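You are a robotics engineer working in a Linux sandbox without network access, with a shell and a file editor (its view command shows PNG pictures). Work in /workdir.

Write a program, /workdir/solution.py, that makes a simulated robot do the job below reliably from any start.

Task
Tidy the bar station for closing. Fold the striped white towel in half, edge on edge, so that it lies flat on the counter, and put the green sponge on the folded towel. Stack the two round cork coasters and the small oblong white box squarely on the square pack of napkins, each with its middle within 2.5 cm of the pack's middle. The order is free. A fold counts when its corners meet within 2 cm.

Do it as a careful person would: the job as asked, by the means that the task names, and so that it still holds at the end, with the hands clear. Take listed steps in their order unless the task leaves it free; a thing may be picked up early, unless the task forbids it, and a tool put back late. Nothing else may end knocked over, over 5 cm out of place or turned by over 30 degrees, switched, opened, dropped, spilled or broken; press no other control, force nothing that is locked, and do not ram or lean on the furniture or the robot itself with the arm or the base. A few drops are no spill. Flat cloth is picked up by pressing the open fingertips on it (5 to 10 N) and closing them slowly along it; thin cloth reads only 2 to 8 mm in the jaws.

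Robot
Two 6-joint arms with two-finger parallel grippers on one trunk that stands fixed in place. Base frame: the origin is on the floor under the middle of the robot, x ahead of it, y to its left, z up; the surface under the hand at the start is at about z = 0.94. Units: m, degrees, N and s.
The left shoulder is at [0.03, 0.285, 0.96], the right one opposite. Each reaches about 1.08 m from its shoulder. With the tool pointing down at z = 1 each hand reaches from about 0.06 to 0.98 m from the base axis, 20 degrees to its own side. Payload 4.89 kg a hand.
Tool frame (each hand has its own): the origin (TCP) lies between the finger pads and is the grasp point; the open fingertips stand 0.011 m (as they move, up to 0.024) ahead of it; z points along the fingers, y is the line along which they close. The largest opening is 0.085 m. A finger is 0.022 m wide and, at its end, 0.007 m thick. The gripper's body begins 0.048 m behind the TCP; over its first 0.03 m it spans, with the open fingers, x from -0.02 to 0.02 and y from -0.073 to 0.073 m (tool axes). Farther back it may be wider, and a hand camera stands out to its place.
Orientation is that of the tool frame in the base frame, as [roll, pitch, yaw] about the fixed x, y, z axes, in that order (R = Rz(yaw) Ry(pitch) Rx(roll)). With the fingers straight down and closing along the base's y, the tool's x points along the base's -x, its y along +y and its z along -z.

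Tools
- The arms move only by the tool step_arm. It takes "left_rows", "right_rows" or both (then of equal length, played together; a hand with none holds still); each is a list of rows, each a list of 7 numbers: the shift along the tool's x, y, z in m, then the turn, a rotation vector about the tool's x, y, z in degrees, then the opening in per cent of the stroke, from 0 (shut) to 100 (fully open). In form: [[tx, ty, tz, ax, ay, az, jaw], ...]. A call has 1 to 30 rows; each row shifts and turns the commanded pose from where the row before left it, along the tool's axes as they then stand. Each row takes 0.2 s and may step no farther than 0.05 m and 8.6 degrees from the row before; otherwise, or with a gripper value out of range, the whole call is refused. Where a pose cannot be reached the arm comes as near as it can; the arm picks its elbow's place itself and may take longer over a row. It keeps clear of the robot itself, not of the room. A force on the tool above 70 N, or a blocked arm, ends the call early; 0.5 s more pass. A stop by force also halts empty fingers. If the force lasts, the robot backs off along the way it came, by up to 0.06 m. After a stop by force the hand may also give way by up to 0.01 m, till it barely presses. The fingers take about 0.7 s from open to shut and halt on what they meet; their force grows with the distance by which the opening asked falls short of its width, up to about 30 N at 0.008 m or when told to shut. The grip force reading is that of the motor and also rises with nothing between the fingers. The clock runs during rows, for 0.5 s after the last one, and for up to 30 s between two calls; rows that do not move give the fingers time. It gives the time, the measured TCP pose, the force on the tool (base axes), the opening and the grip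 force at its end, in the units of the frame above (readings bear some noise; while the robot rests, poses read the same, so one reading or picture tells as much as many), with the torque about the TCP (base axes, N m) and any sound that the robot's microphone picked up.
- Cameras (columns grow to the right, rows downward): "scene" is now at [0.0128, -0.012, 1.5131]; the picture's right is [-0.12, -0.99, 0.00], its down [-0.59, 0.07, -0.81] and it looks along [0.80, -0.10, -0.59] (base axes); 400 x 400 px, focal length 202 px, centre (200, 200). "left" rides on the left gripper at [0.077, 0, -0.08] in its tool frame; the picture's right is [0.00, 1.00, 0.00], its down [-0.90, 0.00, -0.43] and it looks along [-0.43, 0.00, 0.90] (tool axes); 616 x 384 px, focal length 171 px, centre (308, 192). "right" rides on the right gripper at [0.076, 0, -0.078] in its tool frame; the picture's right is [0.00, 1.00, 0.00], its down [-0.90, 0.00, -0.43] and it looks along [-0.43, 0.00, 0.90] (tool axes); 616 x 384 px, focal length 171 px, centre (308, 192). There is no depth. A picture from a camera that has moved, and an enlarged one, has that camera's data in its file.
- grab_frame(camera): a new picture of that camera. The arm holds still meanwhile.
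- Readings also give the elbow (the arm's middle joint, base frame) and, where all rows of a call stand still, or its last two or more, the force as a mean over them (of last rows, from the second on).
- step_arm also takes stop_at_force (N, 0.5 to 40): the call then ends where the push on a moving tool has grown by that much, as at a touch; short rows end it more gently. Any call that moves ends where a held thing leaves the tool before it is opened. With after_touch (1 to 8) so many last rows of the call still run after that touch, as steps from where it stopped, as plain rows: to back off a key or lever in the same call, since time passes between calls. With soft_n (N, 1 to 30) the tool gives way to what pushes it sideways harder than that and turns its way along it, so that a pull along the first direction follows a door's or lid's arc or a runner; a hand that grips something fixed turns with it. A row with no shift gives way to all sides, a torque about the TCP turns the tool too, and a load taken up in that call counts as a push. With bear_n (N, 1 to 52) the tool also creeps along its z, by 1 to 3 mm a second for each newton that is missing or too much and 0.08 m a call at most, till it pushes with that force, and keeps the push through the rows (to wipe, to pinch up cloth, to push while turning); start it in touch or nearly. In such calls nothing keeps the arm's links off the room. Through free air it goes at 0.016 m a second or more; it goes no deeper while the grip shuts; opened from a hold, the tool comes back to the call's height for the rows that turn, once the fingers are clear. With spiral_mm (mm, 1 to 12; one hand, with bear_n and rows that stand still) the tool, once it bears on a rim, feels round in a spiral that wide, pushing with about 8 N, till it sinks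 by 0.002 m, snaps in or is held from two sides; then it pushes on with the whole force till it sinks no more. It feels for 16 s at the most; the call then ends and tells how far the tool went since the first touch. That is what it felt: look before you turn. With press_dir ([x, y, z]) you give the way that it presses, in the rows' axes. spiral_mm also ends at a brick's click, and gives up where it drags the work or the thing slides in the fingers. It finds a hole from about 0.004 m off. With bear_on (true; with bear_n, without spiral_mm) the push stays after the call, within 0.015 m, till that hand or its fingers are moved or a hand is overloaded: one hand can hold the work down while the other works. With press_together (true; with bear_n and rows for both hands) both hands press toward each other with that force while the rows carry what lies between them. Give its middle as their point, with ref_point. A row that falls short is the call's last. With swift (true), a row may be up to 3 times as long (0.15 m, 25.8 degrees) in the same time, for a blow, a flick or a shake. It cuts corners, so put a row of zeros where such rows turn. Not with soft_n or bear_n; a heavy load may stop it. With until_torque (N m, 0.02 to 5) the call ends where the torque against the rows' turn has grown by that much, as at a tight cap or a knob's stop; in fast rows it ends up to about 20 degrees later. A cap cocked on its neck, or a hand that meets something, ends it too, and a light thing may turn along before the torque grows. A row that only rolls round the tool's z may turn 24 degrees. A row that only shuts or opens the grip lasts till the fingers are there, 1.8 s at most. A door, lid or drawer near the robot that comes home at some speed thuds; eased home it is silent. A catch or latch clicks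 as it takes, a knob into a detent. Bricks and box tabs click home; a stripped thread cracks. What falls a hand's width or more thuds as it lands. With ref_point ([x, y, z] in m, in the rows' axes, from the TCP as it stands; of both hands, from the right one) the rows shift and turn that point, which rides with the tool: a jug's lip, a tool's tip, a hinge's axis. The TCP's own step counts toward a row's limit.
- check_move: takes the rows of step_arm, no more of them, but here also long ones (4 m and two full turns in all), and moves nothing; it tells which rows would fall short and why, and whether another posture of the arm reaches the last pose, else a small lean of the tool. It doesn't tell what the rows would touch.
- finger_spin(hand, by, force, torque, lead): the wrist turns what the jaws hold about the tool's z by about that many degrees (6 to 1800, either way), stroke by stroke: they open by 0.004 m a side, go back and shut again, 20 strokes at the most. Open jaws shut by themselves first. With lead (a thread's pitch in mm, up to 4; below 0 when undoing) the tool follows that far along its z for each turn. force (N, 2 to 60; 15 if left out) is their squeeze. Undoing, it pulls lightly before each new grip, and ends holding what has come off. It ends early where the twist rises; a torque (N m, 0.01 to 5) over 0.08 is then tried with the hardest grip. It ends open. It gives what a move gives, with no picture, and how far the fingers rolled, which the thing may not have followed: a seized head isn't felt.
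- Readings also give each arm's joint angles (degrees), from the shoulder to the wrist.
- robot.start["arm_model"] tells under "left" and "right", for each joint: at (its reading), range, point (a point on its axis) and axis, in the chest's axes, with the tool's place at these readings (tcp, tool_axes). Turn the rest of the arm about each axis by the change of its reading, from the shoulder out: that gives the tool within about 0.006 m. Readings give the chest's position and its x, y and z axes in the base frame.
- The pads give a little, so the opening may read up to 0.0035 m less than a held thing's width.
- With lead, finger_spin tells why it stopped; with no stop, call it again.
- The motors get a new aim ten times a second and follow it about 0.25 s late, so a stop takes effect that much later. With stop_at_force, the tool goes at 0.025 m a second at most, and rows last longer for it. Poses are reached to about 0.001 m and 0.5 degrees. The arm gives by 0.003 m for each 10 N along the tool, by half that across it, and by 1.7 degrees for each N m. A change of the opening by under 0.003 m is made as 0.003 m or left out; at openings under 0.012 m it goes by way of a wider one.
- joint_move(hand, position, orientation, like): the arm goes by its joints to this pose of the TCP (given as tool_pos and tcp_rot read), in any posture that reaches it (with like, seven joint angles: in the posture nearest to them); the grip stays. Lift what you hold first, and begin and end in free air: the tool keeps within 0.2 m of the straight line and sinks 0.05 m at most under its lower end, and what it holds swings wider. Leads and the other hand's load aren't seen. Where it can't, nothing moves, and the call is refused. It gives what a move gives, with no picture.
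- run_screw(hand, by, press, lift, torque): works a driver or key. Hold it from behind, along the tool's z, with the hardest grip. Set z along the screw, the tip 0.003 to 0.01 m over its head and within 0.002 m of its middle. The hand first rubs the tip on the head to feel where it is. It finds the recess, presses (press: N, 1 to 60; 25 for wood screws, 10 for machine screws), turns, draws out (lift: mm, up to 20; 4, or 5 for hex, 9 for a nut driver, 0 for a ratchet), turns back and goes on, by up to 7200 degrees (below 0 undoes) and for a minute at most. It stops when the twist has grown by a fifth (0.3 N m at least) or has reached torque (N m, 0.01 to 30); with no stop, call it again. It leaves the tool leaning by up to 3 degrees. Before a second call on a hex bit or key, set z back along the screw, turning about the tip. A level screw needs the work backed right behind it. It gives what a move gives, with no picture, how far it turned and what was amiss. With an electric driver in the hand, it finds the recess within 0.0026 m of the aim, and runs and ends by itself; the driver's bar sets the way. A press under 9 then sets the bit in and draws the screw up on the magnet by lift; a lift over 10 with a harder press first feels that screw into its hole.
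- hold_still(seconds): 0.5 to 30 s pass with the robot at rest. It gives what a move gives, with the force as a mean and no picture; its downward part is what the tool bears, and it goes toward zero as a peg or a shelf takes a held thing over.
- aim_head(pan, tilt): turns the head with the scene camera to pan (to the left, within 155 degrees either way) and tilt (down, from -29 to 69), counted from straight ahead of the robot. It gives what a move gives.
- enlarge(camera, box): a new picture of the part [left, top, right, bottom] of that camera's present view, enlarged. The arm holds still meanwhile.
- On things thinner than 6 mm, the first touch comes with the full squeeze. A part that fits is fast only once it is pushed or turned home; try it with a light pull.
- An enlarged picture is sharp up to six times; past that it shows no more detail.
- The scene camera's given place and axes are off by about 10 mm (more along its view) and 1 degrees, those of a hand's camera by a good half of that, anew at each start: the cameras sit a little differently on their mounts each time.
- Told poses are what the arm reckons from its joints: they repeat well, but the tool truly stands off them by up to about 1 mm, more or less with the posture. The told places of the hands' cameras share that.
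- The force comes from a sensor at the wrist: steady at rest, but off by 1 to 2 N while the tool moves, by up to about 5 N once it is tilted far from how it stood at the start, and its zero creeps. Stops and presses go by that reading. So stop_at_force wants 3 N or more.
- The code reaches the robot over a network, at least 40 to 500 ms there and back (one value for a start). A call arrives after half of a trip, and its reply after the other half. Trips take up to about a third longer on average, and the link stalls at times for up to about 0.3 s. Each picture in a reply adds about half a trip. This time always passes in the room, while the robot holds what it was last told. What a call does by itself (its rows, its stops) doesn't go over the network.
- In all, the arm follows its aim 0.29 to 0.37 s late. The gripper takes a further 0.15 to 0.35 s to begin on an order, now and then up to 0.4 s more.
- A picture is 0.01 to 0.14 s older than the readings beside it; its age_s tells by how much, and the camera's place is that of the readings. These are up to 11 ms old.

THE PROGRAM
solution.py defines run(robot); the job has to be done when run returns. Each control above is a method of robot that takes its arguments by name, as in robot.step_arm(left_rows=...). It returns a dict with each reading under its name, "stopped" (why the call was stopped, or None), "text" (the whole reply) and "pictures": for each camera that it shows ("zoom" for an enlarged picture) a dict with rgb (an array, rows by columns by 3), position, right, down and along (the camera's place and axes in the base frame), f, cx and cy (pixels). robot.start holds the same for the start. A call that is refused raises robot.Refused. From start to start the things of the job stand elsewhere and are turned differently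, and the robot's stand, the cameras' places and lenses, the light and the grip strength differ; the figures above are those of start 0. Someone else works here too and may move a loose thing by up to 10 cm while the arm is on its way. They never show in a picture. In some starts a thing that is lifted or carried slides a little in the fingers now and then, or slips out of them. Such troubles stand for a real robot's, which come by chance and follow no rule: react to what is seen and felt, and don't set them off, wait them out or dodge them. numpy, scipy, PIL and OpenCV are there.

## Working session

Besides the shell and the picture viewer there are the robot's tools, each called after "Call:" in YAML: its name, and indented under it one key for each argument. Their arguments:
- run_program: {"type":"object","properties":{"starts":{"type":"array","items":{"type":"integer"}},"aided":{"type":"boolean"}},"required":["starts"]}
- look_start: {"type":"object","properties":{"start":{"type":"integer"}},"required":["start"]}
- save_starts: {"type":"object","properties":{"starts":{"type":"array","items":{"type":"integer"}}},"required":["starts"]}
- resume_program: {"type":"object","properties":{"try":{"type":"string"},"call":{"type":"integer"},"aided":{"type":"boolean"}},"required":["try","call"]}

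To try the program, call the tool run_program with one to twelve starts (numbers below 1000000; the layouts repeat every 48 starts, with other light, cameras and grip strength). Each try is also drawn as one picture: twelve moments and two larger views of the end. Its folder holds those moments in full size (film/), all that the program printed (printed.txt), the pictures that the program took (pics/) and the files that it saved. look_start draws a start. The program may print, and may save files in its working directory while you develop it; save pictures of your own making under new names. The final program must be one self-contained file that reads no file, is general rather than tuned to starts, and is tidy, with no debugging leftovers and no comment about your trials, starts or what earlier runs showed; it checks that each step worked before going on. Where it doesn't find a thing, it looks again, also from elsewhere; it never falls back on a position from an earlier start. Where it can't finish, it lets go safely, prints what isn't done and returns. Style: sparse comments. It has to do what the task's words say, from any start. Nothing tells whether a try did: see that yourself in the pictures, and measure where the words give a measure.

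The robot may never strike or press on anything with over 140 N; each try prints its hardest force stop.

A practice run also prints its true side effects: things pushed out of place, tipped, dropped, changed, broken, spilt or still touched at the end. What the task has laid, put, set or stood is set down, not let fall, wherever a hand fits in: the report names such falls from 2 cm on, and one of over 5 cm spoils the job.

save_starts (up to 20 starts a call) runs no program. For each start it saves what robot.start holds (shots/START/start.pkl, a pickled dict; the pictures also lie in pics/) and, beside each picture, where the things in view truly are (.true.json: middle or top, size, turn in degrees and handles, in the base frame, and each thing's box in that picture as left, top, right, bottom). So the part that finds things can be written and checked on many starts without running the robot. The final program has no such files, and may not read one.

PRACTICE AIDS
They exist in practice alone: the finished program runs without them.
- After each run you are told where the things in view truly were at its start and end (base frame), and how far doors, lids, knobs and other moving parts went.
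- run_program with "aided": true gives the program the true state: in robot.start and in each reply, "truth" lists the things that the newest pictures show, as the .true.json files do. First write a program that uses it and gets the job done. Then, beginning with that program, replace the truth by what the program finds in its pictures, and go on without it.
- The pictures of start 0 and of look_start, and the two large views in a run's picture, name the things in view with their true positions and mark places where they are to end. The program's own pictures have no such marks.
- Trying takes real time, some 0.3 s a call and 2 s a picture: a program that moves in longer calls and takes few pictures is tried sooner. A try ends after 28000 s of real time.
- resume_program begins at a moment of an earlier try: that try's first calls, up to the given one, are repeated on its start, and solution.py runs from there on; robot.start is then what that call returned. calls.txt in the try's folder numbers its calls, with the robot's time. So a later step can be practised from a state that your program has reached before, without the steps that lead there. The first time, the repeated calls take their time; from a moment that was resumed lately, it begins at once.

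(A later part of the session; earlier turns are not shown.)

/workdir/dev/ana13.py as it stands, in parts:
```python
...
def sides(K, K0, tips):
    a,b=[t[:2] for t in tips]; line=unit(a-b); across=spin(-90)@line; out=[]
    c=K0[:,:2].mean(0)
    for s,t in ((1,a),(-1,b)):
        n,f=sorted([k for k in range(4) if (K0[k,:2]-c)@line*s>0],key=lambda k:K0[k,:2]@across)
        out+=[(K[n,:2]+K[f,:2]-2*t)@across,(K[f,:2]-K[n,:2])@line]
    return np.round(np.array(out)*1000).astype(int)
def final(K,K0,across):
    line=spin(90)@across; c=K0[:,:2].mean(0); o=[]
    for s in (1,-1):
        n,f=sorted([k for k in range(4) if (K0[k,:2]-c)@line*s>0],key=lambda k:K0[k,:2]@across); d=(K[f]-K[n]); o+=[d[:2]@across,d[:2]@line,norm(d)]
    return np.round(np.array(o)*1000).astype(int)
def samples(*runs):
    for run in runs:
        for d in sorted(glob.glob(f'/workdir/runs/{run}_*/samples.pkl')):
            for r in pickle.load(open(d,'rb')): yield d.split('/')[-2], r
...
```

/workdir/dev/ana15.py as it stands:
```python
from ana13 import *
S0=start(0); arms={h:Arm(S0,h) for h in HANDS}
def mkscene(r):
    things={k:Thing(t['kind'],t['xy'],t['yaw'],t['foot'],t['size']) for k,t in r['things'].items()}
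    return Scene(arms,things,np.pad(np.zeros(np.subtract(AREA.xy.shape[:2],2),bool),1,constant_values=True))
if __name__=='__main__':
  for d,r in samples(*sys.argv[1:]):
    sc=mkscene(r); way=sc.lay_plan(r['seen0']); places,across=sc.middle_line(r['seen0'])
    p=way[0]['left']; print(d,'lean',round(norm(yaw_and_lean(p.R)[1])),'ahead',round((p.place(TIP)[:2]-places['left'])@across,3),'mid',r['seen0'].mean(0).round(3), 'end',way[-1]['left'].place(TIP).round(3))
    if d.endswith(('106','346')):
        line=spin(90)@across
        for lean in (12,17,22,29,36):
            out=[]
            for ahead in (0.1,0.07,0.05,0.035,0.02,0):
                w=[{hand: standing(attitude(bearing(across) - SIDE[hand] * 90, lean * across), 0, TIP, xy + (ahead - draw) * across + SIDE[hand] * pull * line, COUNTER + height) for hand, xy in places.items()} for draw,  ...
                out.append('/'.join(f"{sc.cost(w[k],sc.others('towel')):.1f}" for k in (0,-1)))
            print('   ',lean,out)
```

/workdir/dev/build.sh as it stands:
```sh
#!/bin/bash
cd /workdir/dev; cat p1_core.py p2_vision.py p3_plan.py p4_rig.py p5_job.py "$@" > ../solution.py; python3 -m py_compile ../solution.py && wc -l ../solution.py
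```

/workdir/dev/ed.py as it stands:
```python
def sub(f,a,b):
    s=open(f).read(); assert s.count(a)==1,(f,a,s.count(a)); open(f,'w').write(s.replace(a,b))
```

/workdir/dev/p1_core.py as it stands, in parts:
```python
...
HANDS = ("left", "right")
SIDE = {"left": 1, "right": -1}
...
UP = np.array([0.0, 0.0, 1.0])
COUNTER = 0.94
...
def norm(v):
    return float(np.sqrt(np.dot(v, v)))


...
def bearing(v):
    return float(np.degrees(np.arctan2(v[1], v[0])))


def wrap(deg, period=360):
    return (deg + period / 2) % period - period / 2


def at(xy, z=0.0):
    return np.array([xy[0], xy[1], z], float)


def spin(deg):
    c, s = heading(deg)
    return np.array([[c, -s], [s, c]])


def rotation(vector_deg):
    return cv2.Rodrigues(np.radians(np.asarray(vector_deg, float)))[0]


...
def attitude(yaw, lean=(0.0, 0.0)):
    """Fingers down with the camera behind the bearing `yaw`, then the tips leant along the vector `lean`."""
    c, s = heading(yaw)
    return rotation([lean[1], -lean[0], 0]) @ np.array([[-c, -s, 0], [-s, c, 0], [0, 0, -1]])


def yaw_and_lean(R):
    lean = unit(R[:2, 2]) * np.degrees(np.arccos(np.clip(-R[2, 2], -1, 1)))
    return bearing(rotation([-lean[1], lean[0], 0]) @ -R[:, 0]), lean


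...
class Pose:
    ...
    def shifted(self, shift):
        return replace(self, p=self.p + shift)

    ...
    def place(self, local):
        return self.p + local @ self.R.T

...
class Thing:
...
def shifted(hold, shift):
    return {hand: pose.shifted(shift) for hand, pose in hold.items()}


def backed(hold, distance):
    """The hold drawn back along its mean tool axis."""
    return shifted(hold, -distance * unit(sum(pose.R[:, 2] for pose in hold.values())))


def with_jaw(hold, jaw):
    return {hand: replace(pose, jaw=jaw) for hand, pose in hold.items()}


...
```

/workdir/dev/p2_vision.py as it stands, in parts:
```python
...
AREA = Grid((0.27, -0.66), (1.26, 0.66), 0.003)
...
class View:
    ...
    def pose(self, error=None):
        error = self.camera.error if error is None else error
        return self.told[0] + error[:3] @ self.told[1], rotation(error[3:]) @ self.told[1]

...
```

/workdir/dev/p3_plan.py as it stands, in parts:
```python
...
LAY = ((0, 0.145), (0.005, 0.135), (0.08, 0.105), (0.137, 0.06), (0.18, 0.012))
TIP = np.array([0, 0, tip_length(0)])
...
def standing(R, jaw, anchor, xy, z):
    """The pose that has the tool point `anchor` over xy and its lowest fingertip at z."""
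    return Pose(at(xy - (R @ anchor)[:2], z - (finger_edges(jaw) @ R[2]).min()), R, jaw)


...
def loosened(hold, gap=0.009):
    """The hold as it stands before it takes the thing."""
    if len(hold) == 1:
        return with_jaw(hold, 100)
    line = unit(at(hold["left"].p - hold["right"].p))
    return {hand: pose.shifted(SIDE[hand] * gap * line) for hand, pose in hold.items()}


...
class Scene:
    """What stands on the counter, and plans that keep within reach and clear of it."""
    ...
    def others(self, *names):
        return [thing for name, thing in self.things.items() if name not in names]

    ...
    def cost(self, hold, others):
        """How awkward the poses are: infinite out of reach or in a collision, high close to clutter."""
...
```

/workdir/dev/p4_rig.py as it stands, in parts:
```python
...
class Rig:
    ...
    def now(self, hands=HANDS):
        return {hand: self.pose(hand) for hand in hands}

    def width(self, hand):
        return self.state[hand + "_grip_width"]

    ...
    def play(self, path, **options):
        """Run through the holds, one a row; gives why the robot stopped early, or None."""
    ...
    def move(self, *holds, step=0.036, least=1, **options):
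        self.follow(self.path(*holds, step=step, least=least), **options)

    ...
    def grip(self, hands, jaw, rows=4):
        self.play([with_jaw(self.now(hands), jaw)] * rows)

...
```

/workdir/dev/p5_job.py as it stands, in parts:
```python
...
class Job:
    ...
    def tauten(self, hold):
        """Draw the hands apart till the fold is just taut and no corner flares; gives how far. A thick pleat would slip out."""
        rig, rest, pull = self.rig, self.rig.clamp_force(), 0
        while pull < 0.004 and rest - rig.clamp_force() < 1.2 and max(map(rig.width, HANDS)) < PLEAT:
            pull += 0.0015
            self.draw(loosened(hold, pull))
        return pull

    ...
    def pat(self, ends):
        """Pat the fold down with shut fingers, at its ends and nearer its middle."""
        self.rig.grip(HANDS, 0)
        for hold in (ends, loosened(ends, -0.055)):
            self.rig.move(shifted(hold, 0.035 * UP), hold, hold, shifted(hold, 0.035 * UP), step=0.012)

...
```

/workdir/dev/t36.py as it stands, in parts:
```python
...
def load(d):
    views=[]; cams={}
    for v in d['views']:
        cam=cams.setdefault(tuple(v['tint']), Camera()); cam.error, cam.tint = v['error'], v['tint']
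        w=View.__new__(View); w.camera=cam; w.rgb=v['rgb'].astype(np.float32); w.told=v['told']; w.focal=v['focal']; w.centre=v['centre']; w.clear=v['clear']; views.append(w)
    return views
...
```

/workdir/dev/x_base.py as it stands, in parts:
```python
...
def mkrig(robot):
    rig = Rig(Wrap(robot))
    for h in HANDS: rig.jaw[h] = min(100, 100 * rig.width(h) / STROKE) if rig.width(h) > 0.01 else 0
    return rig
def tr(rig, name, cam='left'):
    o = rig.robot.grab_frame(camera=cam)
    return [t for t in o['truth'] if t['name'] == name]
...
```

View /tmp/after.png

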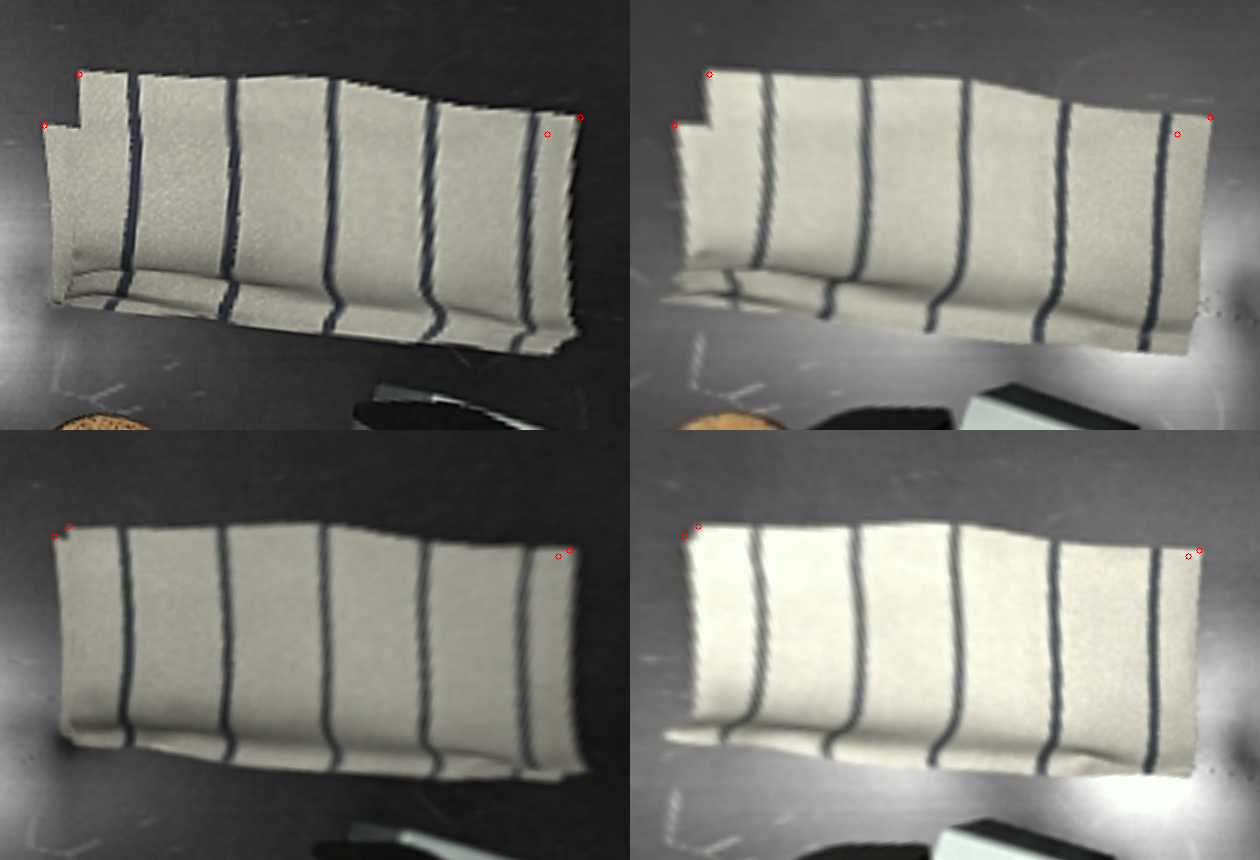

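```bash
cd /workdir/dev; cat > x24.py <<'EOF'

SRC = '/workdir/runs/095_start106/samples.pkl'
MYLAY = LAY
AHEAD, LEAN = 0.06, 29
def run(robot):
    rig = mkrig(robot)
    for h in HANDS: rig.jaw[h] = 0
    r = pickle.load(open(SRC, 'rb'))[-1]
    places, across = r['line']; line = spin(90) @ across
    def rep(tag):
        T = tr(rig, 'bar towel') or tr(rig, 'bar towel', 'right'); K = np.array(T[0]['own_corners']); out = []
        P = [t['centre'] for t in rig.state['truth'] if t['name'] == 'napkin pack']
        for h in HANDS:
            tip = at(places[h], 0)
            i = sorted(range(4), key=lambda k: -SIDE[h] * K[k][:2] @ line)[:2]
            out.append(h[0] + ' ' + ' '.join(f"c{k}({(K[k]-tip)[:2] @ across*100:+.1f},{-SIDE[h]*(K[k]-tip)[:2] @ line*100:+.1f},{(K[k][2]-COUNTER)*100:.1f})" for k in sorted(i)) + f" d{norm(K[i[0]]-K[i[1]])*100:.1f} w{rig.width(h)*1000:.1f} F{np.round(rig.state[h+'_force'],1)}")
        print(tag, ' '.join(out), P, (rig.state['stopped'] or '')[:60])
    def go(tag, *holds):
        path = rig.path(*holds, step=0.015); rig.play(path + path[-1:]); rep(tag)
    way = [{h: standing(attitude(bearing(across) - SIDE[h] * 90, LEAN * across), 0, TIP, places[h] + (AHEAD - draw) * across, COUNTER + height) for h in HANDS}
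           for draw, height in MYLAY]
    print(places, across, r['things']['pack'])
    rep('start')
    go('top0', way[0]); go('taut', loosened(way[0], 0.0015))
    for k in range(1, len(way)): go(f'w{k}', loosened(way[k], 0.0015))
    rig.grip(HANDS, 30); rep('open'); rig.move(backed(rig.now(), 0.045), step=0.015); rep('back')
    rig.grip(HANDS, 0); ends = shifted(way[-1], -0.007 * UP)
    for hold in (ends, loosened(ends, -0.055)):
        rig.move(shifted(hold, 0.035 * UP), hold, hold, shifted(hold, 0.035 * UP), step=0.012); rep('pat')
EOF
./build.sh x_base.py x24.py
```

```text
1605 ../solution.py
```

Call:
resume_program:
  try: "095_start106"
  call: 73
  aided: true

```text
start 106: the program ran to its end; ended at 177 s after 22 calls; force stops 0; side effects: none; picture: runs/096_start106/film.png
truly, at the start (base frame, m): bar towel middle [0.956, -0.131, 0.941], its own corners [[0.81, 0.026, 0.941], [0.808, -0.275, 0.941], [1.092, -0.283, 0.941], [1.094, 0.018, 0.943]], 100% lying open; mixing counter top [0.74, 0.7, 0.94], turned -90.0 degrees; coaster middle [0.843, 0.165, 0.943], turned -18.0 degrees; napkin pack middle [0.688, -0.043, 0.96], turned 73.0 degrees; coaster middle [1.015, 0.386, 0.943], turned -85.0 degrees; cocktail pick box middle [0.422, 0.024, 0.955], turned -90.0 degrees; sponge middle [0.672, -0.265, 0.956]
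truly, at the end (base frame, m): bar towel middle [0.821, 0.026, 0.943], its own corners [[0.878, 0.186, 0.941], [0.871, -0.115, 0.941], [0.885, -0.135, 0.941], [0.913, 0.165, 0.943]], 55% lying open; coaster middle [0.659, 0.15, 0.943], turned -17.0 degrees; napkin pack middle [0.675, -0.042, 0.96], turned 72.0 degrees; coaster middle [1.015, 0.386, 0.943], turned -85.0 degrees; cocktail pick box middle [0.422, 0.024, 0.955], turned -90.0 degrees; sponge middle [0.672, -0.265, 0.956]; rinser plate middle [0.805, 0.388, 0.963], slid to -0.0 (shut 0.0, open 0.006)
truly, parts that move: rinser plate slides from 0 (shut) to 6 (open) mm: -0 at the start, -0 to -0 on the way, -0 at the end
{'left': array([0.912, 0.142]), 'right': array([ 0.888, -0.111])} [ 0.996 -0.094] {'kind': 'pack', 'xy': array([ 0.688, -0.044]), 'yaw': np.float64(73.99540176207773), 'foot': 0.94, 'size': (0.085, 0.085, 0.04), 'top': 0.98, 'half': array([0.043, 0.043]), 'radius': 0.06010407640085655}
start l c0(-11.7,-3.0,0.1) c3(+11.6,-2.1,0.3) d23.3 w2.8 F[ 0.4 -0.2 -1. ] r c1(-12.0,-1.8,0.1) c2(+11.8,-2.6,0.1) d23.8 w2.4 F[ 0.1  0.  -0.7] [[0.688, -0.043, 0.96]] 
top0 l c0(+4.9,-3.4,3.7) c3(+7.7,-1.8,3.2) d3.2 w2.8 F[-0.2 -1.8  0.6] r c1(+5.0,-1.3,2.5) c2(+6.6,-2.6,2.7) d2.1 w2.4 F[-1.1 -0.4 -1.3] [[0.688, -0.043, 0.96]] 
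taut l c0(+4.8,-3.3,3.9) c3(+7.3,-1.8,3.2) d3.0 w2.8 F[-0.2 -3.4  0.9] r c1(+5.3,-1.0,2.7) c2(+6.5,-2.3,2.7) d1.8 w2.4 F[-1.   1.4 -1.5] [[0.688, -0.043, 0.96]] 
w1 l c0(+4.4,-3.2,2.7) c3(+6.8,-1.5,2.0) d3.0 w2.8 F[ 0.  -3.9  1.7] r c1(+4.8,-1.2,1.6) c2(+5.9,-2.5,1.6) d1.7 w2.4 F[-1.   1.3 -0.8] [[0.688, -0.043, 0.96]] 
w2 l c0(-2.5,-3.3,0.1) c3(+1.4,-1.6,0.3) d4.2 w2.8 F[-0.1 -4.7  1.5] r c1(+0.7,-0.9,0.1) c2(+1.0,-2.4,0.1) d1.6 w2.4 F[-0.5  2.2 -1.3] [[0.688, -0.043, 0.96]] 
w3 l c0(-3.2,-3.6,0.1) c3(+1.0,-1.8,0.3) d4.6 w2.8 F[ 0.3 -4.   1.5] r c1(-0.3,-0.9,0.1) c2(+0.5,-2.9,0.1) d2.2 w2.4 F[-0.6  1.8 -1.4] [[0.688, -0.043, 0.96]] 
w4 l c0(-3.7,-3.6,0.1) c3(-0.3,-1.9,0.3) d3.9 w2.8 F[-0.1 -4.5  1.9] r c1(-1.5,-0.9,0.1) c2(-0.0,-2.8,0.1) d2.5 w2.4 F[-0.4  1.9 -0.4] [[0.688, -0.043, 0.96]] 
open l c0(-3.8,-4.0,0.1) c3(-0.2,-2.3,0.3) d4.0 w26.0 F[ 0.4 -0.5  1.7] r c1(-1.7,-0.6,0.1) c2(-0.1,-2.4,0.1) d2.4 w24.8 F[-0.3 -1.8  6.8] [[0.678, -0.043, 0.96]] 
back l c0(-3.8,-4.0,0.1) c3(-0.2,-2.3,0.3) d4.0 w26.0 F[ 0.6 -0.1  1.1] r c1(-1.7,-0.6,0.1) c2(-0.1,-2.4,0.1) d2.4 w25.6 F[-1.2 -2.  -1.3] [[0.675, -0.042, 0.96]] 
pat l c0(-4.0,-4.1,0.1) c3(-0.3,-2.4,0.3) d4.1 w0.0 F[0.  0.2 0.8] r c1(-1.7,-0.6,0.1) c2(-0.1,-2.4,0.1) d2.4 w0.0 F[-1.4 -1.8 -1.3] [[0.675, -0.042, 0.96]] 
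pat l c0(-3.8,-4.0,0.1) c3(-0.1,-2.3,0.3) d4.1 w0.0 F[ 0.6 -0.6  0.6] r c1(-1.7,-0.6,0.1) c2(-0.1,-2.4,0.1) d2.4 w0.0 F[-1.7 -1.7 -1.3] [[0.675, -0.042, 0.96]]
```

```bash
cd /workdir/dev; grep -n "LAY" -A2 old/p3_g.py | head -20; ls ../runs/*/samples.pkl | cut -d/ -f3 | cut -d_ -f1 | sort | uniq -c; cat > ana16.py <<'EOF'
from ana13 import *
rows=[]
for d,r in samples(*sys.argv[1:]):
    if not r.get('true2') or not r.get('true1'): continue
    K0=r['true0'][0]; K=r['true1'][0]; now={h:Pose(**p) for h,p in r['now'].items()}
    tips=[p.place(TIP) for p in now.values()]
    sd=sides(K,K0,tips); f=final(r['true2'][0],K0,r['line'][1])
    across=r['line'][1]; line=spin(90)@across; c=K0[:,:2].mean(0)
    for j,s in enumerate((1,-1)):
        n,fa=sorted([k for k in range(4) if (K0[k,:2]-c)@line*s>0],key=lambda k:K0[k,:2]@across)
        half=(K[fa]-K[n])[:2]@across/2*1000
        rows.append((d,'LR'[j],half,r['w'][j]*1000,sd[2*j],f[3*j],f[3*j]-sd[2*j],sd[2*j+1],f[3*j+1],norm(yaw_and_lean(now[HANDS[j]].R)[1])))
for x in sorted(rows,key=lambda x:x[2]): print("%-13s %s half %.0f w %.1f imb %+3d final %+3d excess %+3d | lat %+3d -> %+3d lean %.0f"%x)
EOF
python3 ana16.py 086 092 095
```

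```text
10:LAY = ((0, 0.145, 0), (0, 0.145, 0.004), (0.005, 0.135, 0.004), (0.08, 0.105, 0.004), (0.13, 0.06, 0.003), (0.165, 0.012, 0.002))
11-TIP = np.array([0, 0, tip_length(0)])
12-SHUT_FINGERS = finger_edges(0, np.arange(0, 0.045, 0.001))
--
323:                    for hand, xy in places.items()} for draw, height, pull in LAY]
324-            price = abs(lean - 22) / 20 + np.interp(ahead, (-0.03, 0.035, 0.07), (5, 0.2, 0))
325-            options.append((price + sum(self.cost(way[k], self.others("towel")) for k in (0, -1)), way))
      8 036
      8 037
      8 038
     12 086
     12 092
     12 095
095_start300  R half 110 w 3.1 imb  -3 final  -1 excess  +2 | lat  -6 ->  -7 lean 0
095_start73   L half 112 w 2.4 imb -16 final  -7 excess  +9 | lat  +2 ->  +0 lean 0
095_start228  R half 113 w 3.6 imb +11 final  +8 excess  -3 | lat  -2 ->  -4 lean 0
095_start346  L half 114 w 4.8 imb -12 final  +7 excess +19 | lat  -1 ->  -7 lean 5
095_start48   R half 115 w 2.4 imb  -8 final  -3 excess  +5 | lat  -6 ->  -5 lean 0
095_start228  L half 115 w 2.7 imb  +6 final  +7 excess  +1 | lat  -1 ->  -3 lean 0
092_start346  L half 116 w 1.9 imb  -3 final +18 excess +21 | lat  -4 ->  -7 lean 10
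095_start106  L half 116 w 2.8 imb  +0 final +33 excess +33 | lat  -9 -> -18 lean 10
095_start92   L half 116 w 2.3 imb  -5 final  +3 excess  +8 | lat  -3 ->  -4 lean 0
086_start203  R half 117 w 2.7 imb  +7 final  +7 excess  +0 | lat  -1 ->  -4 lean 0
092_start231  L half 117 w 2.7 imb  -1 final  +6 excess  +7 | lat  -5 ->  -6 lean 0
092_start24   L half 117 w 2.3 imb  -8 final  -3 excess  +5 | lat  -1 ->  -1 lean 0
095_start299  R half 117 w 2.4 imb  +5 final  +6 excess  +1 | lat  -3 ->  -6 lean 0
095_start231  L half 117 w 2.7 imb  -5 final +13 excess +18 | lat  -3 ->  -9 lean 0
086_start299  L half 117 w 2.0 imb -21 final -27 excess  -6 | lat  +4 ->  -1 lean 0
092_start73   L half 117 w 2.7 imb  -7 final  -1 excess  +6 | lat  -2 ->  -3 lean 0
095_start24   L half 117 w 1.9 imb  -9 final  -4 excess  +5 | lat  +1 ->  -1 lean 0
092_start300  R half 117 w 2.9 imb  +5 final  +9 excess  +4 | lat  -4 ->  -5 lean 0
086_start300  R half 117 w 2.9 imb  +7 final  +6 excess  -1 | lat  -3 ->  -7 lean 0
092_start299  R half 117 w 2.8 imb  +6 final  +6 excess  +0 | lat  -2 ->  -4 lean 0
092_start92   L half 117 w 3.1 imb  -5 final  +2 excess  +7 | lat  -2 ->  -2 lean 0
095_start51   R half 117 w 2.9 imb  +5 final  +7 excess  +2 | lat  -2 ->  -3 lean 0
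092_start48   R half 118 w 2.0 imb  +4 final  +5 excess  +1 | lat  +2 ->  +1 lean 0
086_start73   R half 118 w 2.0 imb  +4 final  +5 excess  +1 | lat  +2 ->  +3 lean 0
092_start51   R half 118 w 2.9 imb  +7 final  +8 excess  +1 | lat  -2 ->  -5 lean 0
092_start273  R half 118 w 2.7 imb  +5 final  +7 excess  +2 | lat  -2 ->  -4 lean 0
086_start7    R half 118 w 3.2 imb  +7 final  +7 excess  +0 | lat  -2 ->  -5 lean 0
095_start273  R half 118 w 2.4 imb  +5 final  +5 excess  +0 | lat  -3 ->  -6 lean 0
086_start106  L half 118 w 2.4 imb -19 final +27 excess +46 | lat  +5 ->  -8 lean 10
095_start24   R half 118 w 1.9 imb  +5 final  +4 excess  -1 | lat  +1 ->  +0 lean 0
092_start231  R half 118 w 2.0 imb  +2 final  +3 excess  +1 | lat  -4 ->  -6 lean 0
086_start82   L half 118 w 3.2 imb  -7 final  +1 excess  +8 | lat  -2 ->  -4 lean 1
086_start300  L half 118 w 2.4 imb  -1 final +11 excess +12 | lat  -4 ->  -6 lean 0
086_start92   L half 118 w 2.1 imb -10 final  +4 excess +14 | lat  -5 ->  -9 lean 0
092_start228  L half 119 w 2.3 imb  -4 final  +3 excess  +7 | lat  +2 ->  +2 lean 0
092_start73   R half 119 w 2.0 imb  +3 final  +3 excess  +0 | lat  -1 ->  -2 lean 0
092_start24   R half 119 w 1.9 imb  +3 final  +2 excess  -1 | lat  +0 ->  -1 lean 0
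095_start51   L half 119 w 2.9 imb  -5 final  +3 excess  +8 | lat  -2 ->  -4 lean 0
095_start106  R half 119 w 2.4 imb  +0 final +12 excess +12 | lat  -8 -> -19 lean 5
086_start346  R half 119 w 2.4 imb  +4 final  +2 excess  -2 | lat +10 ->  +7 lean 5
092_start106  R half 119 w 2.8 imb  +2 final  +5 excess  +3 | lat  +3 -> -10 lean 5
092_start273  L half 119 w 2.4 imb  -2 final  +7 excess  +9 | lat  -1 ->  -3 lean 0
092_start51   L half 119 w 2.9 imb  -3 final  +6 excess  +9 | lat  -2 ->  -3 lean 0
086_start7    L half 119 w 2.8 imb  -4 final  +6 excess +10 | lat  -1 ->  -3 lean 0
086_start82   R half 119 w 2.4 imb  +2 final  +3 excess  +1 | lat  -2 ->  -3 lean 0
092_start346  R half 119 w 2.4 imb  +2 final  +9 excess  +7 | lat  -4 ->  -8 lean 5
095_start73   R half 119 w 2.0 imb  +2 final  +3 excess  +1 | lat  +3 ->  +1 lean 0
095_start48   L half 119 w 2.8 imb  -5 final  +0 excess  +5 | lat  -6 ->  -6 lean 0
095_start231  R half 119 w 2.0 imb  +1 final  +4 excess  +3 | lat  -3 ->  -8 lean 0
095_start300  L half 119 w 2.4 imb  -5 final  +1 excess  +6 | lat  -4 ->  -7 lean 0
095_start92   R half 119 w 2.3 imb  +1 final  +4 excess  +3 | lat  -3 ->  -4 lean 0
092_start300  L half 120 w 2.9 imb  -2 final  +8 excess +10 | lat  -3 ->  -4 lean 0
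086_start203  L half 120 w 2.4 imb  -3 final  +5 excess  +8 | lat  -1 ->  -3 lean 0
092_start299  L half 120 w 2.8 imb  -2 final  +4 excess  +6 | lat  -1 ->  -4 lean 0
092_start92   R half 120 w 2.3 imb  +1 final  +6 excess  +5 | lat  -2 ->  -1 lean 0
095_start273  L half 120 w 3.6 imb  -3 final  +6 excess  +9 | lat  -2 ->  -6 lean 0
095_start346  R half 120 w 2.4 imb  +2 final  +5 excess  +3 | lat  +0 ->  -7 lean 0
086_start106  R half 120 w 2.4 imb  +3 final +11 excess  +8 | lat  +6 ->  -8 lean 10
095_start299  L half 120 w 2.4 imb  +0 final  +7 excess  +7 | lat  -4 ->  -6 lean 0
092_start106  L half 121 w 2.0 imb -15 final +23 excess +38 | lat  +3 -> -10 lean 10
086_start346  L half 121 w 1.6 imb -31 final -16 excess +15 | lat +10 ->  +6 lean 10
092_start228  R half 122 w 6.3 imb +10 final +13 excess  +3 | lat  +1 ->  +1 lean 0
086_start92   R half 122 w 2.1 imb  -5 final  -6 excess  -1 | lat  -4 ->  -8 lean 0
086_start73   L half 123 w 7.6 imb -14 final -12 excess  +2 | lat  +2 ->  +4 lean 0
092_start48   L half 124 w 6.8 imb -14 final -10 excess  +4 | lat  +2 ->  +1 lean 0
086_start48   L half 124 w 7.2 imb -15 final -13 excess  +2 | lat  -2 ->  +0 lean 0
086_start299  R half 124 w 6.8 imb  -1 final  +1 excess  +2 | lat  +3 ->  +7 lean 0
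086_start48   R half 124 w 7.6 imb  -7 final  -5 excess  +2 | lat  -2 ->  +1 lean 0
```

```bash
cd /workdir/dev; cat > ana17.py <<'EOF'
from ana15 import *
for d,r in samples(*sys.argv[1:]):
    if not r.get('true2'): continue
    across=r['line'][1]; hold={h:Pose(**p) for h,p in r['hold'].items()}
    print(d, [ (round(wrap(yaw_and_lean(p.R)[0]-bearing(across)+SIDE[h]*90)*SIDE[h]), round(norm(yaw_and_lean(p.R)[1])), round(p.jaw)) for h,p in hold.items()], r['seen0'].mean(0).round(3), round(bearing(across)), final(r['true2'][0],r['true0'][0],across))
EOF
python3 ana17.py 086 092 095; grep -n "def attitude" -A12 p1_core.py; grep -n "def yaw_and_lean" -A10 p1_core.py;  grep -n "def rotation" -A4 p1_core.py
```

```text
086_start106 [(0, 10, 46), (0, 10, 46)] [0.897 0.012] -2 [27 -8 29 11 -8 14]
086_start203 [(0, 0, 44), (0, 0, 44)] [0.598 0.228] -2 [ 5 -3  6  7 -4  8]
086_start299 [(0, 0, 44), (0, 0, 44)] [0.599 0.228] -2 [-27  -1  27   1   7   8]
086_start300 [(0, 0, 44), (0, 0, 44)] [0.549 0.279] -2 [11 -6 13  6 -7  9]
086_start346 [(0, 10, 46), (0, 5, 45)] [0.895 0.011] -2 [-16   6  18   2   7   7]
086_start48 [(0, 0, 44), (0, 0, 44)] [ 0.825 -0.087] -1 [-13   0  14  -5   1   5]
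086_start7 [(0, 0, 44), (0, 0, 44)] [0.548 0.178] -2 [ 6 -3  7  7 -5  9]
086_start73 [(0, 0, 44), (0, 0, 44)] [ 0.804 -0.125] -2 [-12   4  13   5   3   6]
086_start82 [(0, 0, 44), (0, 0, 44)] [ 0.813 -0.117] -2 [ 1 -4  6  3 -3  5]
086_start92 [(0, 0, 44), (0, 0, 44)] [ 0.833 -0.068] -2 [ 4 -9 10 -6 -8 10]
092_start106 [(0, 10, 46), (0, 5, 45)] [0.896 0.012] -2 [ 23 -10  26   5 -10  11]
092_start228 [(0, 0, 44), (0, 0, 44)] [0.548 0.229] -2 [ 3  2  4 13  1 13]
092_start231 [(0, 0, 44), (0, 0, 44)] [ 0.826 -0.093] -1 [ 6 -6  9  3 -6  7]
092_start24 [(0, 0, 44), (0, 0, 44)] [ 0.836 -0.069] -2 [-3 -1  5  2 -1  3]
092_start273 [(0, 0, 44), (0, 0, 44)] [0.6   0.179] -1 [ 7 -3  8  7 -4  8]
092_start299 [(0, 0, 44), (0, 0, 44)] [0.599 0.228] -2 [ 4 -4  6  6 -4  7]
092_start300 [(0, 0, 44), (0, 0, 44)] [0.55  0.279] -1 [ 8 -4  9  9 -5 10]
092_start346 [(0, 10, 46), (0, 5, 45)] [0.894 0.   ] -2 [18 -7 20  9 -8 12]
092_start48 [(0, 0, 44), (0, 0, 44)] [ 0.835 -0.067] -1 [-10   1  11   5   1   5]
092_start51 [(0, 0, 44), (0, 0, 44)] [0.549 0.13 ] -1 [ 6 -3  7  8 -5 10]
092_start73 [(0, 0, 44), (0, 0, 44)] [ 0.804 -0.127] -1 [-1 -3  5  3 -2  4]
092_start92 [(0, 0, 44), (0, 0, 44)] [ 0.833 -0.069] -2 [ 2 -2  5  6 -1  6]
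095_start106 [(10, 10, 46), (0, 5, 45)] [0.9   0.016] -5 [ 33 -18  37  12 -19  22]
095_start228 [(0, 0, 44), (0, 0, 44)] [0.544 0.23 ] -8 [ 7 -3  8  8 -4  9]
095_start231 [(0, 0, 44), (0, 0, 44)] [ 0.837 -0.073] -7 [13 -9 16  4 -8  9]
095_start24 [(0, 0, 44), (0, 0, 44)] [ 0.834 -0.067] -6 [-4 -1  6  4  0  4]
095_start273 [(0, 0, 44), (0, 0, 44)] [0.588 0.178] -5 [ 6 -6  9  5 -6  7]
095_start299 [(0, 0, 44), (0, 0, 44)] [0.588 0.224] -3 [ 7 -6  9  6 -6  9]
095_start300 [(0, 0, 44), (0, 0, 44)] [0.538 0.275] -4 [ 1 -7  7 -1 -7  7]
095_start346 [(0, 5, 45), (0, 0, 44)] [0.883 0.005] -5 [ 7 -7 10  5 -7  8]
095_start48 [(0, 0, 44), (0, 0, 44)] [ 0.835 -0.069] -7 [ 0 -6  7 -3 -5  7]
095_start51 [(0, 0, 44), (0, 0, 44)] [0.541 0.128] -2 [ 3 -4  5  7 -3  8]
095_start73 [(0, 0, 44), (0, 0, 44)] [ 0.809 -0.121] -7 [-7  0  8  3  1  4]
095_start92 [(0, 0, 44), (0, 0, 44)] [ 0.834 -0.066] -4 [ 3 -4  6  4 -4  6]
64:def attitude(yaw, lean=(0.0, 0.0)):
65-    """Fingers down with the camera behind the bearing `yaw`, then the tips leant along the vector `lean`."""
66-    c, s = heading(yaw)
67-    return rotation([lean[1], -lean[0], 0]) @ np.array([[-c, -s, 0], [-s, c, 0], [0, 0, -1]])
68-
69-
70-def yaw_and_lean(R):
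71-    lean = unit(R[:2, 2]) * np.degrees(np.arccos(np.clip(-R[2, 2], -1, 1)))
72-    return bearing(rotation([-lean[1], lean[0], 0]) @ -R[:, 0]), lean
73-
74-
75-def tip_length(jaw):
76-    return float(np.interp(jaw, [0, 25, 50, 75, 100], [0.0237, 0.0242, 0.0221, 0.0182, 0.011]))
70:def yaw_and_lean(R):
71-    lean = unit(R[:2, 2]) * np.degrees(np.arccos(np.clip(-R[2, 2], -1, 1)))
72-    return bearing(rotation([-lean[1], lean[0], 0]) @ -R[:, 0]), lean
73-
74-
75-def tip_length(jaw):
76-    return float(np.interp(jaw, [0, 25, 50, 75, 100], [0.0237, 0.0242, 0.0221, 0.0182, 0.011]))
77-
78-
79-def cuboid(xs, ys, zs):
80-    return np.array(list(itertools.product(xs, ys, zs)))
56:def rotation(vector_deg):
57-    return cv2.Rodrigues(np.radians(np.asarray(vector_deg, float)))[0]
58-
59-
60:def rotation_vector(R):
61-    return Rotation.from_matrix(R).as_rotvec(degrees=True)
62-
63-
64-def attitude(yaw, lean=(0.0, 0.0)):
```

```bash
cd /workdir/dev; python3 - <<'EOF'
from ed import sub
sub('x24.py',"""standing(attitude(bearing(across) - SIDE[h] * 90, LEAN * across), 0, TIP""","""standing(rotation(at(-LEAN * line)) @ Pose(**r['hold'][h]).R, 0, TIP""")
EOF
./build.sh x_base.py x24.py
```

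```text
1605 ../solution.py
```

Call:
resume_program:
  try: "095_start106"
  call: 73
  aided: true

```text
start 106: the program ran to its end; ended at 178 s after 22 calls; force stops 0; side effects: none; picture: runs/097_start106/film.png
truly, at the start (base frame, m): bar towel middle [0.956, -0.131, 0.941], its own corners [[0.81, 0.026, 0.941], [0.808, -0.275, 0.941], [1.092, -0.283, 0.941], [1.094, 0.018, 0.943]], 100% lying open; mixing counter top [0.74, 0.7, 0.94], turned -90.0 degrees; coaster middle [0.843, 0.165, 0.943], turned -18.0 degrees; napkin pack middle [0.688, -0.043, 0.96], turned 73.0 degrees; coaster middle [1.015, 0.386, 0.943], turned -85.0 degrees; cocktail pick box middle [0.422, 0.024, 0.955], turned -90.0 degrees; sponge middle [0.672, -0.265, 0.956]
truly, at the end (base frame, m): bar towel middle [0.826, 0.026, 0.942], its own corners [[0.896, 0.183, 0.941], [0.886, -0.119, 0.941], [0.889, -0.13, 0.942], [0.902, 0.171, 0.943]], 53% lying open; coaster middle [0.659, 0.15, 0.943], turned -17.0 degrees; napkin pack middle [0.678, -0.042, 0.96], turned 73.0 degrees; cocktail pick box middle [0.422, 0.024, 0.955], turned -90.0 degrees; sponge middle [0.672, -0.265, 0.956]; rinser plate middle [0.805, 0.388, 0.963], slid to -0.0 (shut 0.0, open 0.006)
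truly, parts that move: rinser plate slides from 0 (shut) to 6 (open) mm: -0 at the start, -0 to -0 on the way, -0 at the end
{'left': array([0.912, 0.142]), 'right': array([ 0.888, -0.111])} [ 0.996 -0.094] {'kind': 'pack', 'xy': array([ 0.688, -0.044]), 'yaw': np.float64(73.99540176207773), 'foot': 0.94, 'size': (0.085, 0.085, 0.04), 'top': 0.98, 'half': array([0.043, 0.043]), 'radius': 0.06010407640085655}
start l c0(-11.7,-3.0,0.1) c3(+11.6,-2.1,0.3) d23.3 w2.8 F[ 0.4 -0.2 -1. ] r c1(-12.0,-1.8,0.1) c2(+11.8,-2.6,0.1) d23.8 w2.4 F[ 0.1  0.  -0.7] [[0.688, -0.043, 0.96]] 
top0 l c0(+4.9,-3.3,3.4) c3(+8.5,-1.6,4.0) d4.0 w2.8 F[-0.2 -1.3  0.3] r c1(+5.8,-1.5,2.3) c2(+6.6,-2.0,2.6) d1.0 w2.4 F[-1.1 -0.3 -1.2] [[0.688, -0.043, 0.96]] 
taut l c0(+5.0,-3.2,3.3) c3(+8.3,-1.6,3.8) d3.7 w2.8 F[ 0.  -2.6  0.5] r c1(+5.9,-1.5,2.4) c2(+6.5,-1.8,2.6) d0.7 w2.4 F[-0.9  0.6 -1.1] [[0.688, -0.043, 0.96]] 
w1 l c0(+4.6,-3.2,2.5) c3(+8.0,-1.4,2.9) d3.8 w2.8 F[ 0.2 -3.1  1.1] r c1(+5.3,-1.4,1.4) c2(+5.8,-1.7,1.7) d0.7 w2.4 F[-1.   1.  -1.1] [[0.688, -0.043, 0.96]] 
w2 l c0(-0.8,-3.1,0.1) c3(-0.7,-1.8,0.3) d1.3 w2.8 F[ 0.7 -4.1  0.9] r c1(+1.8,-1.3,0.1) c2(+2.0,-1.5,0.2) d0.4 w2.4 F[-0.6  1.5 -1.3] [[0.688, -0.043, 0.96]] 
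w3 l c0(-1.3,-3.5,0.1) c3(-1.0,-2.3,0.4) d1.3 w2.8 F[ 0.3 -3.5  1.1] r c1(+0.9,-1.2,0.1) c2(+1.1,-2.2,0.2) d1.0 w2.4 F[-0.8  1.1 -1.3] [[0.688, -0.043, 0.96]] 
w4 l c0(-1.9,-3.5,0.1) c3(-1.5,-2.3,0.3) d1.3 w2.8 F[ 0.  -3.8  1.2] r c1(-0.1,-1.2,0.1) c2(+0.3,-2.3,0.2) d1.1 w2.4 F[-0.8  1.2 -1.2] [[0.688, -0.043, 0.96]] 
open l c0(-1.9,-3.9,0.1) c3(-1.1,-2.8,0.3) d1.4 w26.0 F[ 0.5 -0.3  1.1] r c1(-0.1,-0.8,0.1) c2(+0.3,-1.9,0.2) d1.1 w25.2 F[-0.8 -2.1  4. ] [[0.679, -0.043, 0.96]] 
back l c0(-1.9,-3.9,0.1) c3(-1.1,-2.8,0.3) d1.4 w26.0 F[ 0.5 -0.3  0.4] r c1(-0.1,-0.8,0.1) c2(+0.3,-1.9,0.2) d1.1 w25.6 F[-1.1 -1.9 -1.3] [[0.678, -0.043, 0.96]] 
pat l c0(-1.9,-3.9,0.1) c3(-1.1,-2.8,0.3) d1.4 w0.0 F[ 0.7 -0.3  0.3] r c1(-0.1,-0.8,0.1) c2(+0.3,-1.9,0.2) d1.1 w0.0 F[-1.2 -2.1 -1.1] [[0.678, -0.043, 0.96]] 
pat l c0(-2.0,-3.9,0.1) c3(-1.2,-2.8,0.3) d1.4 w0.0 F[ 0.3 -0.3  0.3] r c1(-0.1,-0.8,0.1) c2(+0.3,-1.9,0.2) d1.1 w0.0 F[-1.5 -2.1 -1.7] [[0.678, -0.042, 0.96]]
```

```bash
cd /workdir/runs; for d in 086_start106 092_start106 092_start346 086_start346 095_start231; do echo $d; tail -22 $d/calls.txt | awk '{printf "%s:%s:%s ", $1,$2,substr($4,1,4)}'; echo; done
```

```text
086_start106
45:92.0:grab 46:92.3:grab 47:95.2:step 48:97.6:step 49:99.7:step 50:101.1:step 51:105.5:step 52:107.3:step 53:107.5:grab 54:107.8:grab 55:110.9:step 56:112.1:step 57:116.4:step 58:118.6:step 59:120.4:step 60:122.6:step 61:125.7:step 62:129.1:step 63:131.5:step 64:131.7:grab 65:131.9:grab 66:133.1:step 
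092_start106
45:90.2:grab 46:90.4:grab 47:93.4:step 48:95.5:step 49:97.6:step 50:99.0:step 51:108.6:step 52:110.4:step 53:110.6:grab 54:110.9:grab 55:114.0:step 56:115.2:step 57:119.4:step 58:121.7:step 59:123.3:step 60:125.5:step 61:128.5:step 62:132.0:step 63:134.4:step 64:134.6:grab 65:134.8:grab 66:135.9:step 
092_start346
45:93.0:grab 46:93.2:grab 47:96.1:step 48:98.2:step 49:100.3:step 50:101.8:step 51:120.4:step 52:122.2:step 53:122.4:grab 54:122.6:grab 55:125.6:step 56:126.9:step 57:131.1:step 58:134.2:step 59:135.9:step 60:138.3:step 61:141.2:step 62:144.6:step 63:147.1:step 64:147.2:grab 65:147.5:grab 66:148.6:step 
086_start346
46:94.2:grab 47:94.4:grab 48:97.4:step 49:99.6:step 50:101.7:step 51:103.1:step 52:112.3:step 53:114.2:step 54:114.4:grab 55:114.6:grab 56:117.7:step 57:119.0:step 58:123.2:step 59:125.7:step 60:127.5:step 61:129.9:step 62:133.0:step 63:136.4:step 64:138.9:step 65:139.0:grab 66:139.3:grab 67:140.4:step 
095_start231
47:92.6:grab 48:92.7:grab 49:95.5:step 50:97.5:step 51:99.7:step 52:101.0:step 53:119.3:step 54:121.0:step 55:121.0:grab 56:121.2:grab 57:124.0:step 58:125.0:step 59:129.3:step 60:131.4:step 61:133.1:step 62:135.6:step 63:138.3:step 64:141.6:step 65:144.1:step 66:144.1:grab 67:144.3:grab 68:145.2:step 
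```

```bash
cd /workdir/dev; cat > x25.py <<'EOF'

import glob
MYLAY = ((0, 0.145), (0.004, 0.128), (0.045, 0.108), (0.125, 0.065), (0.18, 0.012))
KEEP = True
def run(robot):
    rig = mkrig(robot)
    for h in HANDS: rig.jaw[h] = 0
    R = [r for f in glob.glob('/workdir/runs/*/samples.pkl') if f.split('/')[3][:3] >= '086' for r in pickle.load(open(f, 'rb')) if 'now' in r]
    r = min(R, key=lambda r: sum(norm(r['now'][h]['p'] - rig.pose(h).p) for h in HANDS))
    places, across = r['line']; line = spin(90) @ across
    things = {k: Thing(t['kind'], t['xy'], t['yaw'], t['foot'], t['size']) for k, t in r['things'].items()}
    job = Job.__new__(Job); job.rig = rig; job.things = things
    scene = Scene(rig.arms, things, np.pad(np.zeros(np.subtract(AREA.xy.shape[:2], 2), bool), 1, constant_values=True))
    def rep(tag):
        T = tr(rig, 'bar towel') or tr(rig, 'bar towel', 'right'); K = np.array(T[0]['own_corners']); out = []; K0 = r['true0'][0]
        for h in HANDS:
            tip = at(places[h], 0)
            i = sorted(sorted(range(4), key=lambda k: -SIDE[h] * K0[k][:2] @ line)[:2], key=lambda k: K0[k][:2] @ across)
            out.append(h[0] + ' ' + ' '.join(f"({(K[k]-tip)[:2] @ across*100:+.1f},{-SIDE[h]*(K[k]-tip)[:2] @ line*100:+.1f},{(K[k][2]-COUNTER)*100:.1f})" for k in i) + f" d{norm(K[i[0]]-K[i[1]])*100:.1f}")
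        print(tag, ' '.join(out), (rig.state['stopped'] or '')[:60])
    options = []
    for lean, ahead in itertools.product((22, 29, 36, 12), (0.085, 0.06, 0.03, -0.01)):
        way = [{h: standing(rotation(at(-lean * line)) @ (Pose(**r['hold'][h]).R if KEEP else attitude(bearing(across) - SIDE[h] * 90)), 0, TIP, places[h] + (ahead - draw) * across, COUNTER + height) for h in HANDS}
           for draw, height in MYLAY]
        price = abs(lean - 22) / 20 + np.interp(ahead, (-0.01, 0.06, 0.085), (5, 0.2, 0))
        options.append((price + sum(scene.cost(hold, scene.others("towel")) for hold in (way[0], with_jaw(way[-1], 30))), lean, ahead, way))
    price, lean, ahead, way = min(options, key=lambda o: o[0])
    print('match', sum(norm(r['now'][h]['p'] - rig.pose(h).p) for h in HANDS).round(4), 'plan', price.round(1), lean, ahead)
    job.draw(way[0]); pull = job.tauten(way[0]); rep(f'taut{pull*1000:.1f}')
    job.draw(*(loosened(hold, share * pull) for hold, share in zip(way[1:], (1, 1, 0.75, 0.5)))); rep('down')
    rig.grip(HANDS, 30); rig.move(backed(rig.now(), 0.045), step=0.015)
    job.pat(shifted(way[-1], -0.007 * UP)); rep('end')
EOF
./build.sh x_base.py x25.py
```

```text
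1608 ../solution.py
```

Call:
resume_program:
  try: "095_start106"
  call: 73
  aided: true

```text
start 106: the program crashed; ended at 150 s after 0 calls; force stops 0; side effects: bar towel is still touched; picture: runs/098_start106/film.png
truly, at the start (base frame, m): bar towel middle [0.956, -0.131, 0.941], its own corners [[0.81, 0.026, 0.941], [0.808, -0.275, 0.941], [1.092, -0.283, 0.941], [1.094, 0.018, 0.943]], 100% lying open; mixing counter top [0.74, 0.7, 0.94], turned -90.0 degrees; coaster middle [0.843, 0.165, 0.943], turned -18.0 degrees; napkin pack middle [0.688, -0.043, 0.96], turned 73.0 degrees; coaster middle [1.015, 0.386, 0.943], turned -85.0 degrees; cocktail pick box middle [0.422, 0.024, 0.955], turned -90.0 degrees; sponge middle [0.672, -0.265, 0.956]
truly, at the end (base frame, m): bar towel middle [0.903, 0.013, 0.948], its own corners [[0.798, 0.183, 0.941], [0.767, -0.118, 0.941], [1.003, -0.148, 0.941], [1.029, 0.152, 0.943]], 85% lying open; mixing counter top [0.74, 0.7, 0.94], turned -90.0 degrees; coaster middle [0.659, 0.15, 0.943], turned -17.0 degrees; napkin pack middle [0.688, -0.043, 0.96], turned 73.0 degrees; coaster middle [1.015, 0.386, 0.943], turned -85.0 degrees; cocktail pick box middle [0.422, 0.024, 0.955], turned -90.0 degrees; rinser plate middle [0.805, 0.388, 0.963], slid to -0.0 (shut 0.0, open 0.006)
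truly, parts that move: rinser plate slides from 0 (shut) to 6 (open) mm: -0 at the start, -0 to -0 on the way, -0 at the end
Traceback (most recent call last):
  File "solution.py", line 1604, in run
    print('match', sum(norm(r['now'][h]['p'] - rig.pose(h).p) for h in HANDS).round(4), 'plan', price.round(1), lean, ahead)
                   ^^^^^^^^^^^^^^^^^^^^^^^^^^^^^^^^^^^^^^^^^^^^^^^^^^^^^^^^^^^^^^^^
AttributeError: 'float' object has no attribute 'round'
```

Call:
resume_program:
  try: "086_start106"
  call: 54
  aided: true

```text
start 106: the program crashed; ended at 108 s after 0 calls; force stops 0; side effects: bar towel is still touched; picture: runs/099_start106/film.png
truly, at the start (base frame, m): bar towel middle [0.956, -0.131, 0.941], its own corners [[0.81, 0.026, 0.941], [0.808, -0.275, 0.941], [1.092, -0.283, 0.941], [1.094, 0.018, 0.943]], 100% lying open; mixing counter top [0.74, 0.7, 0.94], turned -90.0 degrees; coaster middle [0.843, 0.165, 0.943], turned -18.0 degrees; napkin pack middle [0.688, -0.043, 0.96], turned 73.0 degrees; coaster middle [1.015, 0.386, 0.943], turned -85.0 degrees; cocktail pick box middle [0.422, 0.024, 0.955], turned -90.0 degrees; sponge middle [0.672, -0.265, 0.956]
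truly, at the end (base frame, m): bar towel middle [0.899, 0.009, 0.947], its own corners [[0.776, 0.165, 0.941], [0.774, -0.137, 0.941], [1.014, -0.14, 0.941], [1.012, 0.161, 0.943]], 86% lying open; mixing counter top [0.74, 0.7, 0.94], turned -90.0 degrees; coaster middle [0.659, 0.148, 0.943], turned -17.0 degrees; napkin pack middle [0.688, -0.043, 0.96], turned 73.0 degrees; coaster middle [1.015, 0.386, 0.943], turned -85.0 degrees; cocktail pick box middle [0.422, 0.024, 0.955], turned -90.0 degrees; sponge middle [0.672, -0.265, 0.956]; rinser plate middle [0.805, 0.388, 0.963], slid to -0.0 (shut 0.0, open 0.006)
truly, parts that move: rinser plate slides from 0 (shut) to 6 (open) mm: -0 at the start, -0 to -0 on the way, -0 at the end
Traceback (most recent call last):
  File "solution.py", line 1604, in run
    print('match', sum(norm(r['now'][h]['p'] - rig.pose(h).p) for h in HANDS).round(4), 'plan', price.round(1), lean, ahead)
                   ^^^^^^^^^^^^^^^^^^^^^^^^^^^^^^^^^^^^^^^^^^^^^^^^^^^^^^^^^^^^^^^^
AttributeError: 'float' object has no attribute 'round'
```

Call:
resume_program:
  try: "092_start106"
  call: 54
  aided: true

```text
start 106: the program crashed; ended at 111 s after 0 calls; force stops 0; side effects: bar towel is still touched; picture: runs/100_start106/film.png
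truly, at the start (base frame, m): bar towel middle [0.956, -0.131, 0.941], its own corners [[0.81, 0.026, 0.941], [0.808, -0.275, 0.941], [1.092, -0.283, 0.941], [1.094, 0.018, 0.943]], 100% lying open; mixing counter top [0.74, 0.7, 0.94], turned -90.0 degrees; coaster middle [0.843, 0.165, 0.943], turned -18.0 degrees; napkin pack middle [0.688, -0.043, 0.96], turned 73.0 degrees; coaster middle [1.015, 0.386, 0.943], turned -85.0 degrees; cocktail pick box middle [0.422, 0.024, 0.955], turned -90.0 degrees; sponge middle [0.672, -0.265, 0.956]
truly, at the end (base frame, m): bar towel middle [0.896, 0.01, 0.947], its own corners [[0.772, 0.166, 0.941], [0.773, -0.136, 0.941], [1.011, -0.141, 0.941], [1.014, 0.161, 0.943]], 87% lying open; mixing counter top [0.74, 0.7, 0.94], turned -90.0 degrees; coaster middle [0.659, 0.15, 0.943], turned -18.0 degrees; napkin pack middle [0.688, -0.043, 0.96], turned 73.0 degrees; coaster middle [1.015, 0.386, 0.943], turned -85.0 degrees; cocktail pick box middle [0.422, 0.024, 0.955], turned -90.0 degrees; sponge middle [0.672, -0.265, 0.956]; rinser plate middle [0.805, 0.388, 0.963], slid to -0.0 (shut 0.0, open 0.006)
truly, parts that move: rinser plate slides from 0 (shut) to 6 (open) mm: -0 at the start, -0 to -0 on the way, -0 at the end
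Traceback (most recent call last):
  File "solution.py", line 1604, in run
    print('match', sum(norm(r['now'][h]['p'] - rig.pose(h).p) for h in HANDS).round(4), 'plan', price.round(1), lean, ahead)
                   ^^^^^^^^^^^^^^^^^^^^^^^^^^^^^^^^^^^^^^^^^^^^^^^^^^^^^^^^^^^^^^^^
AttributeError: 'float' object has no attribute 'round'
```

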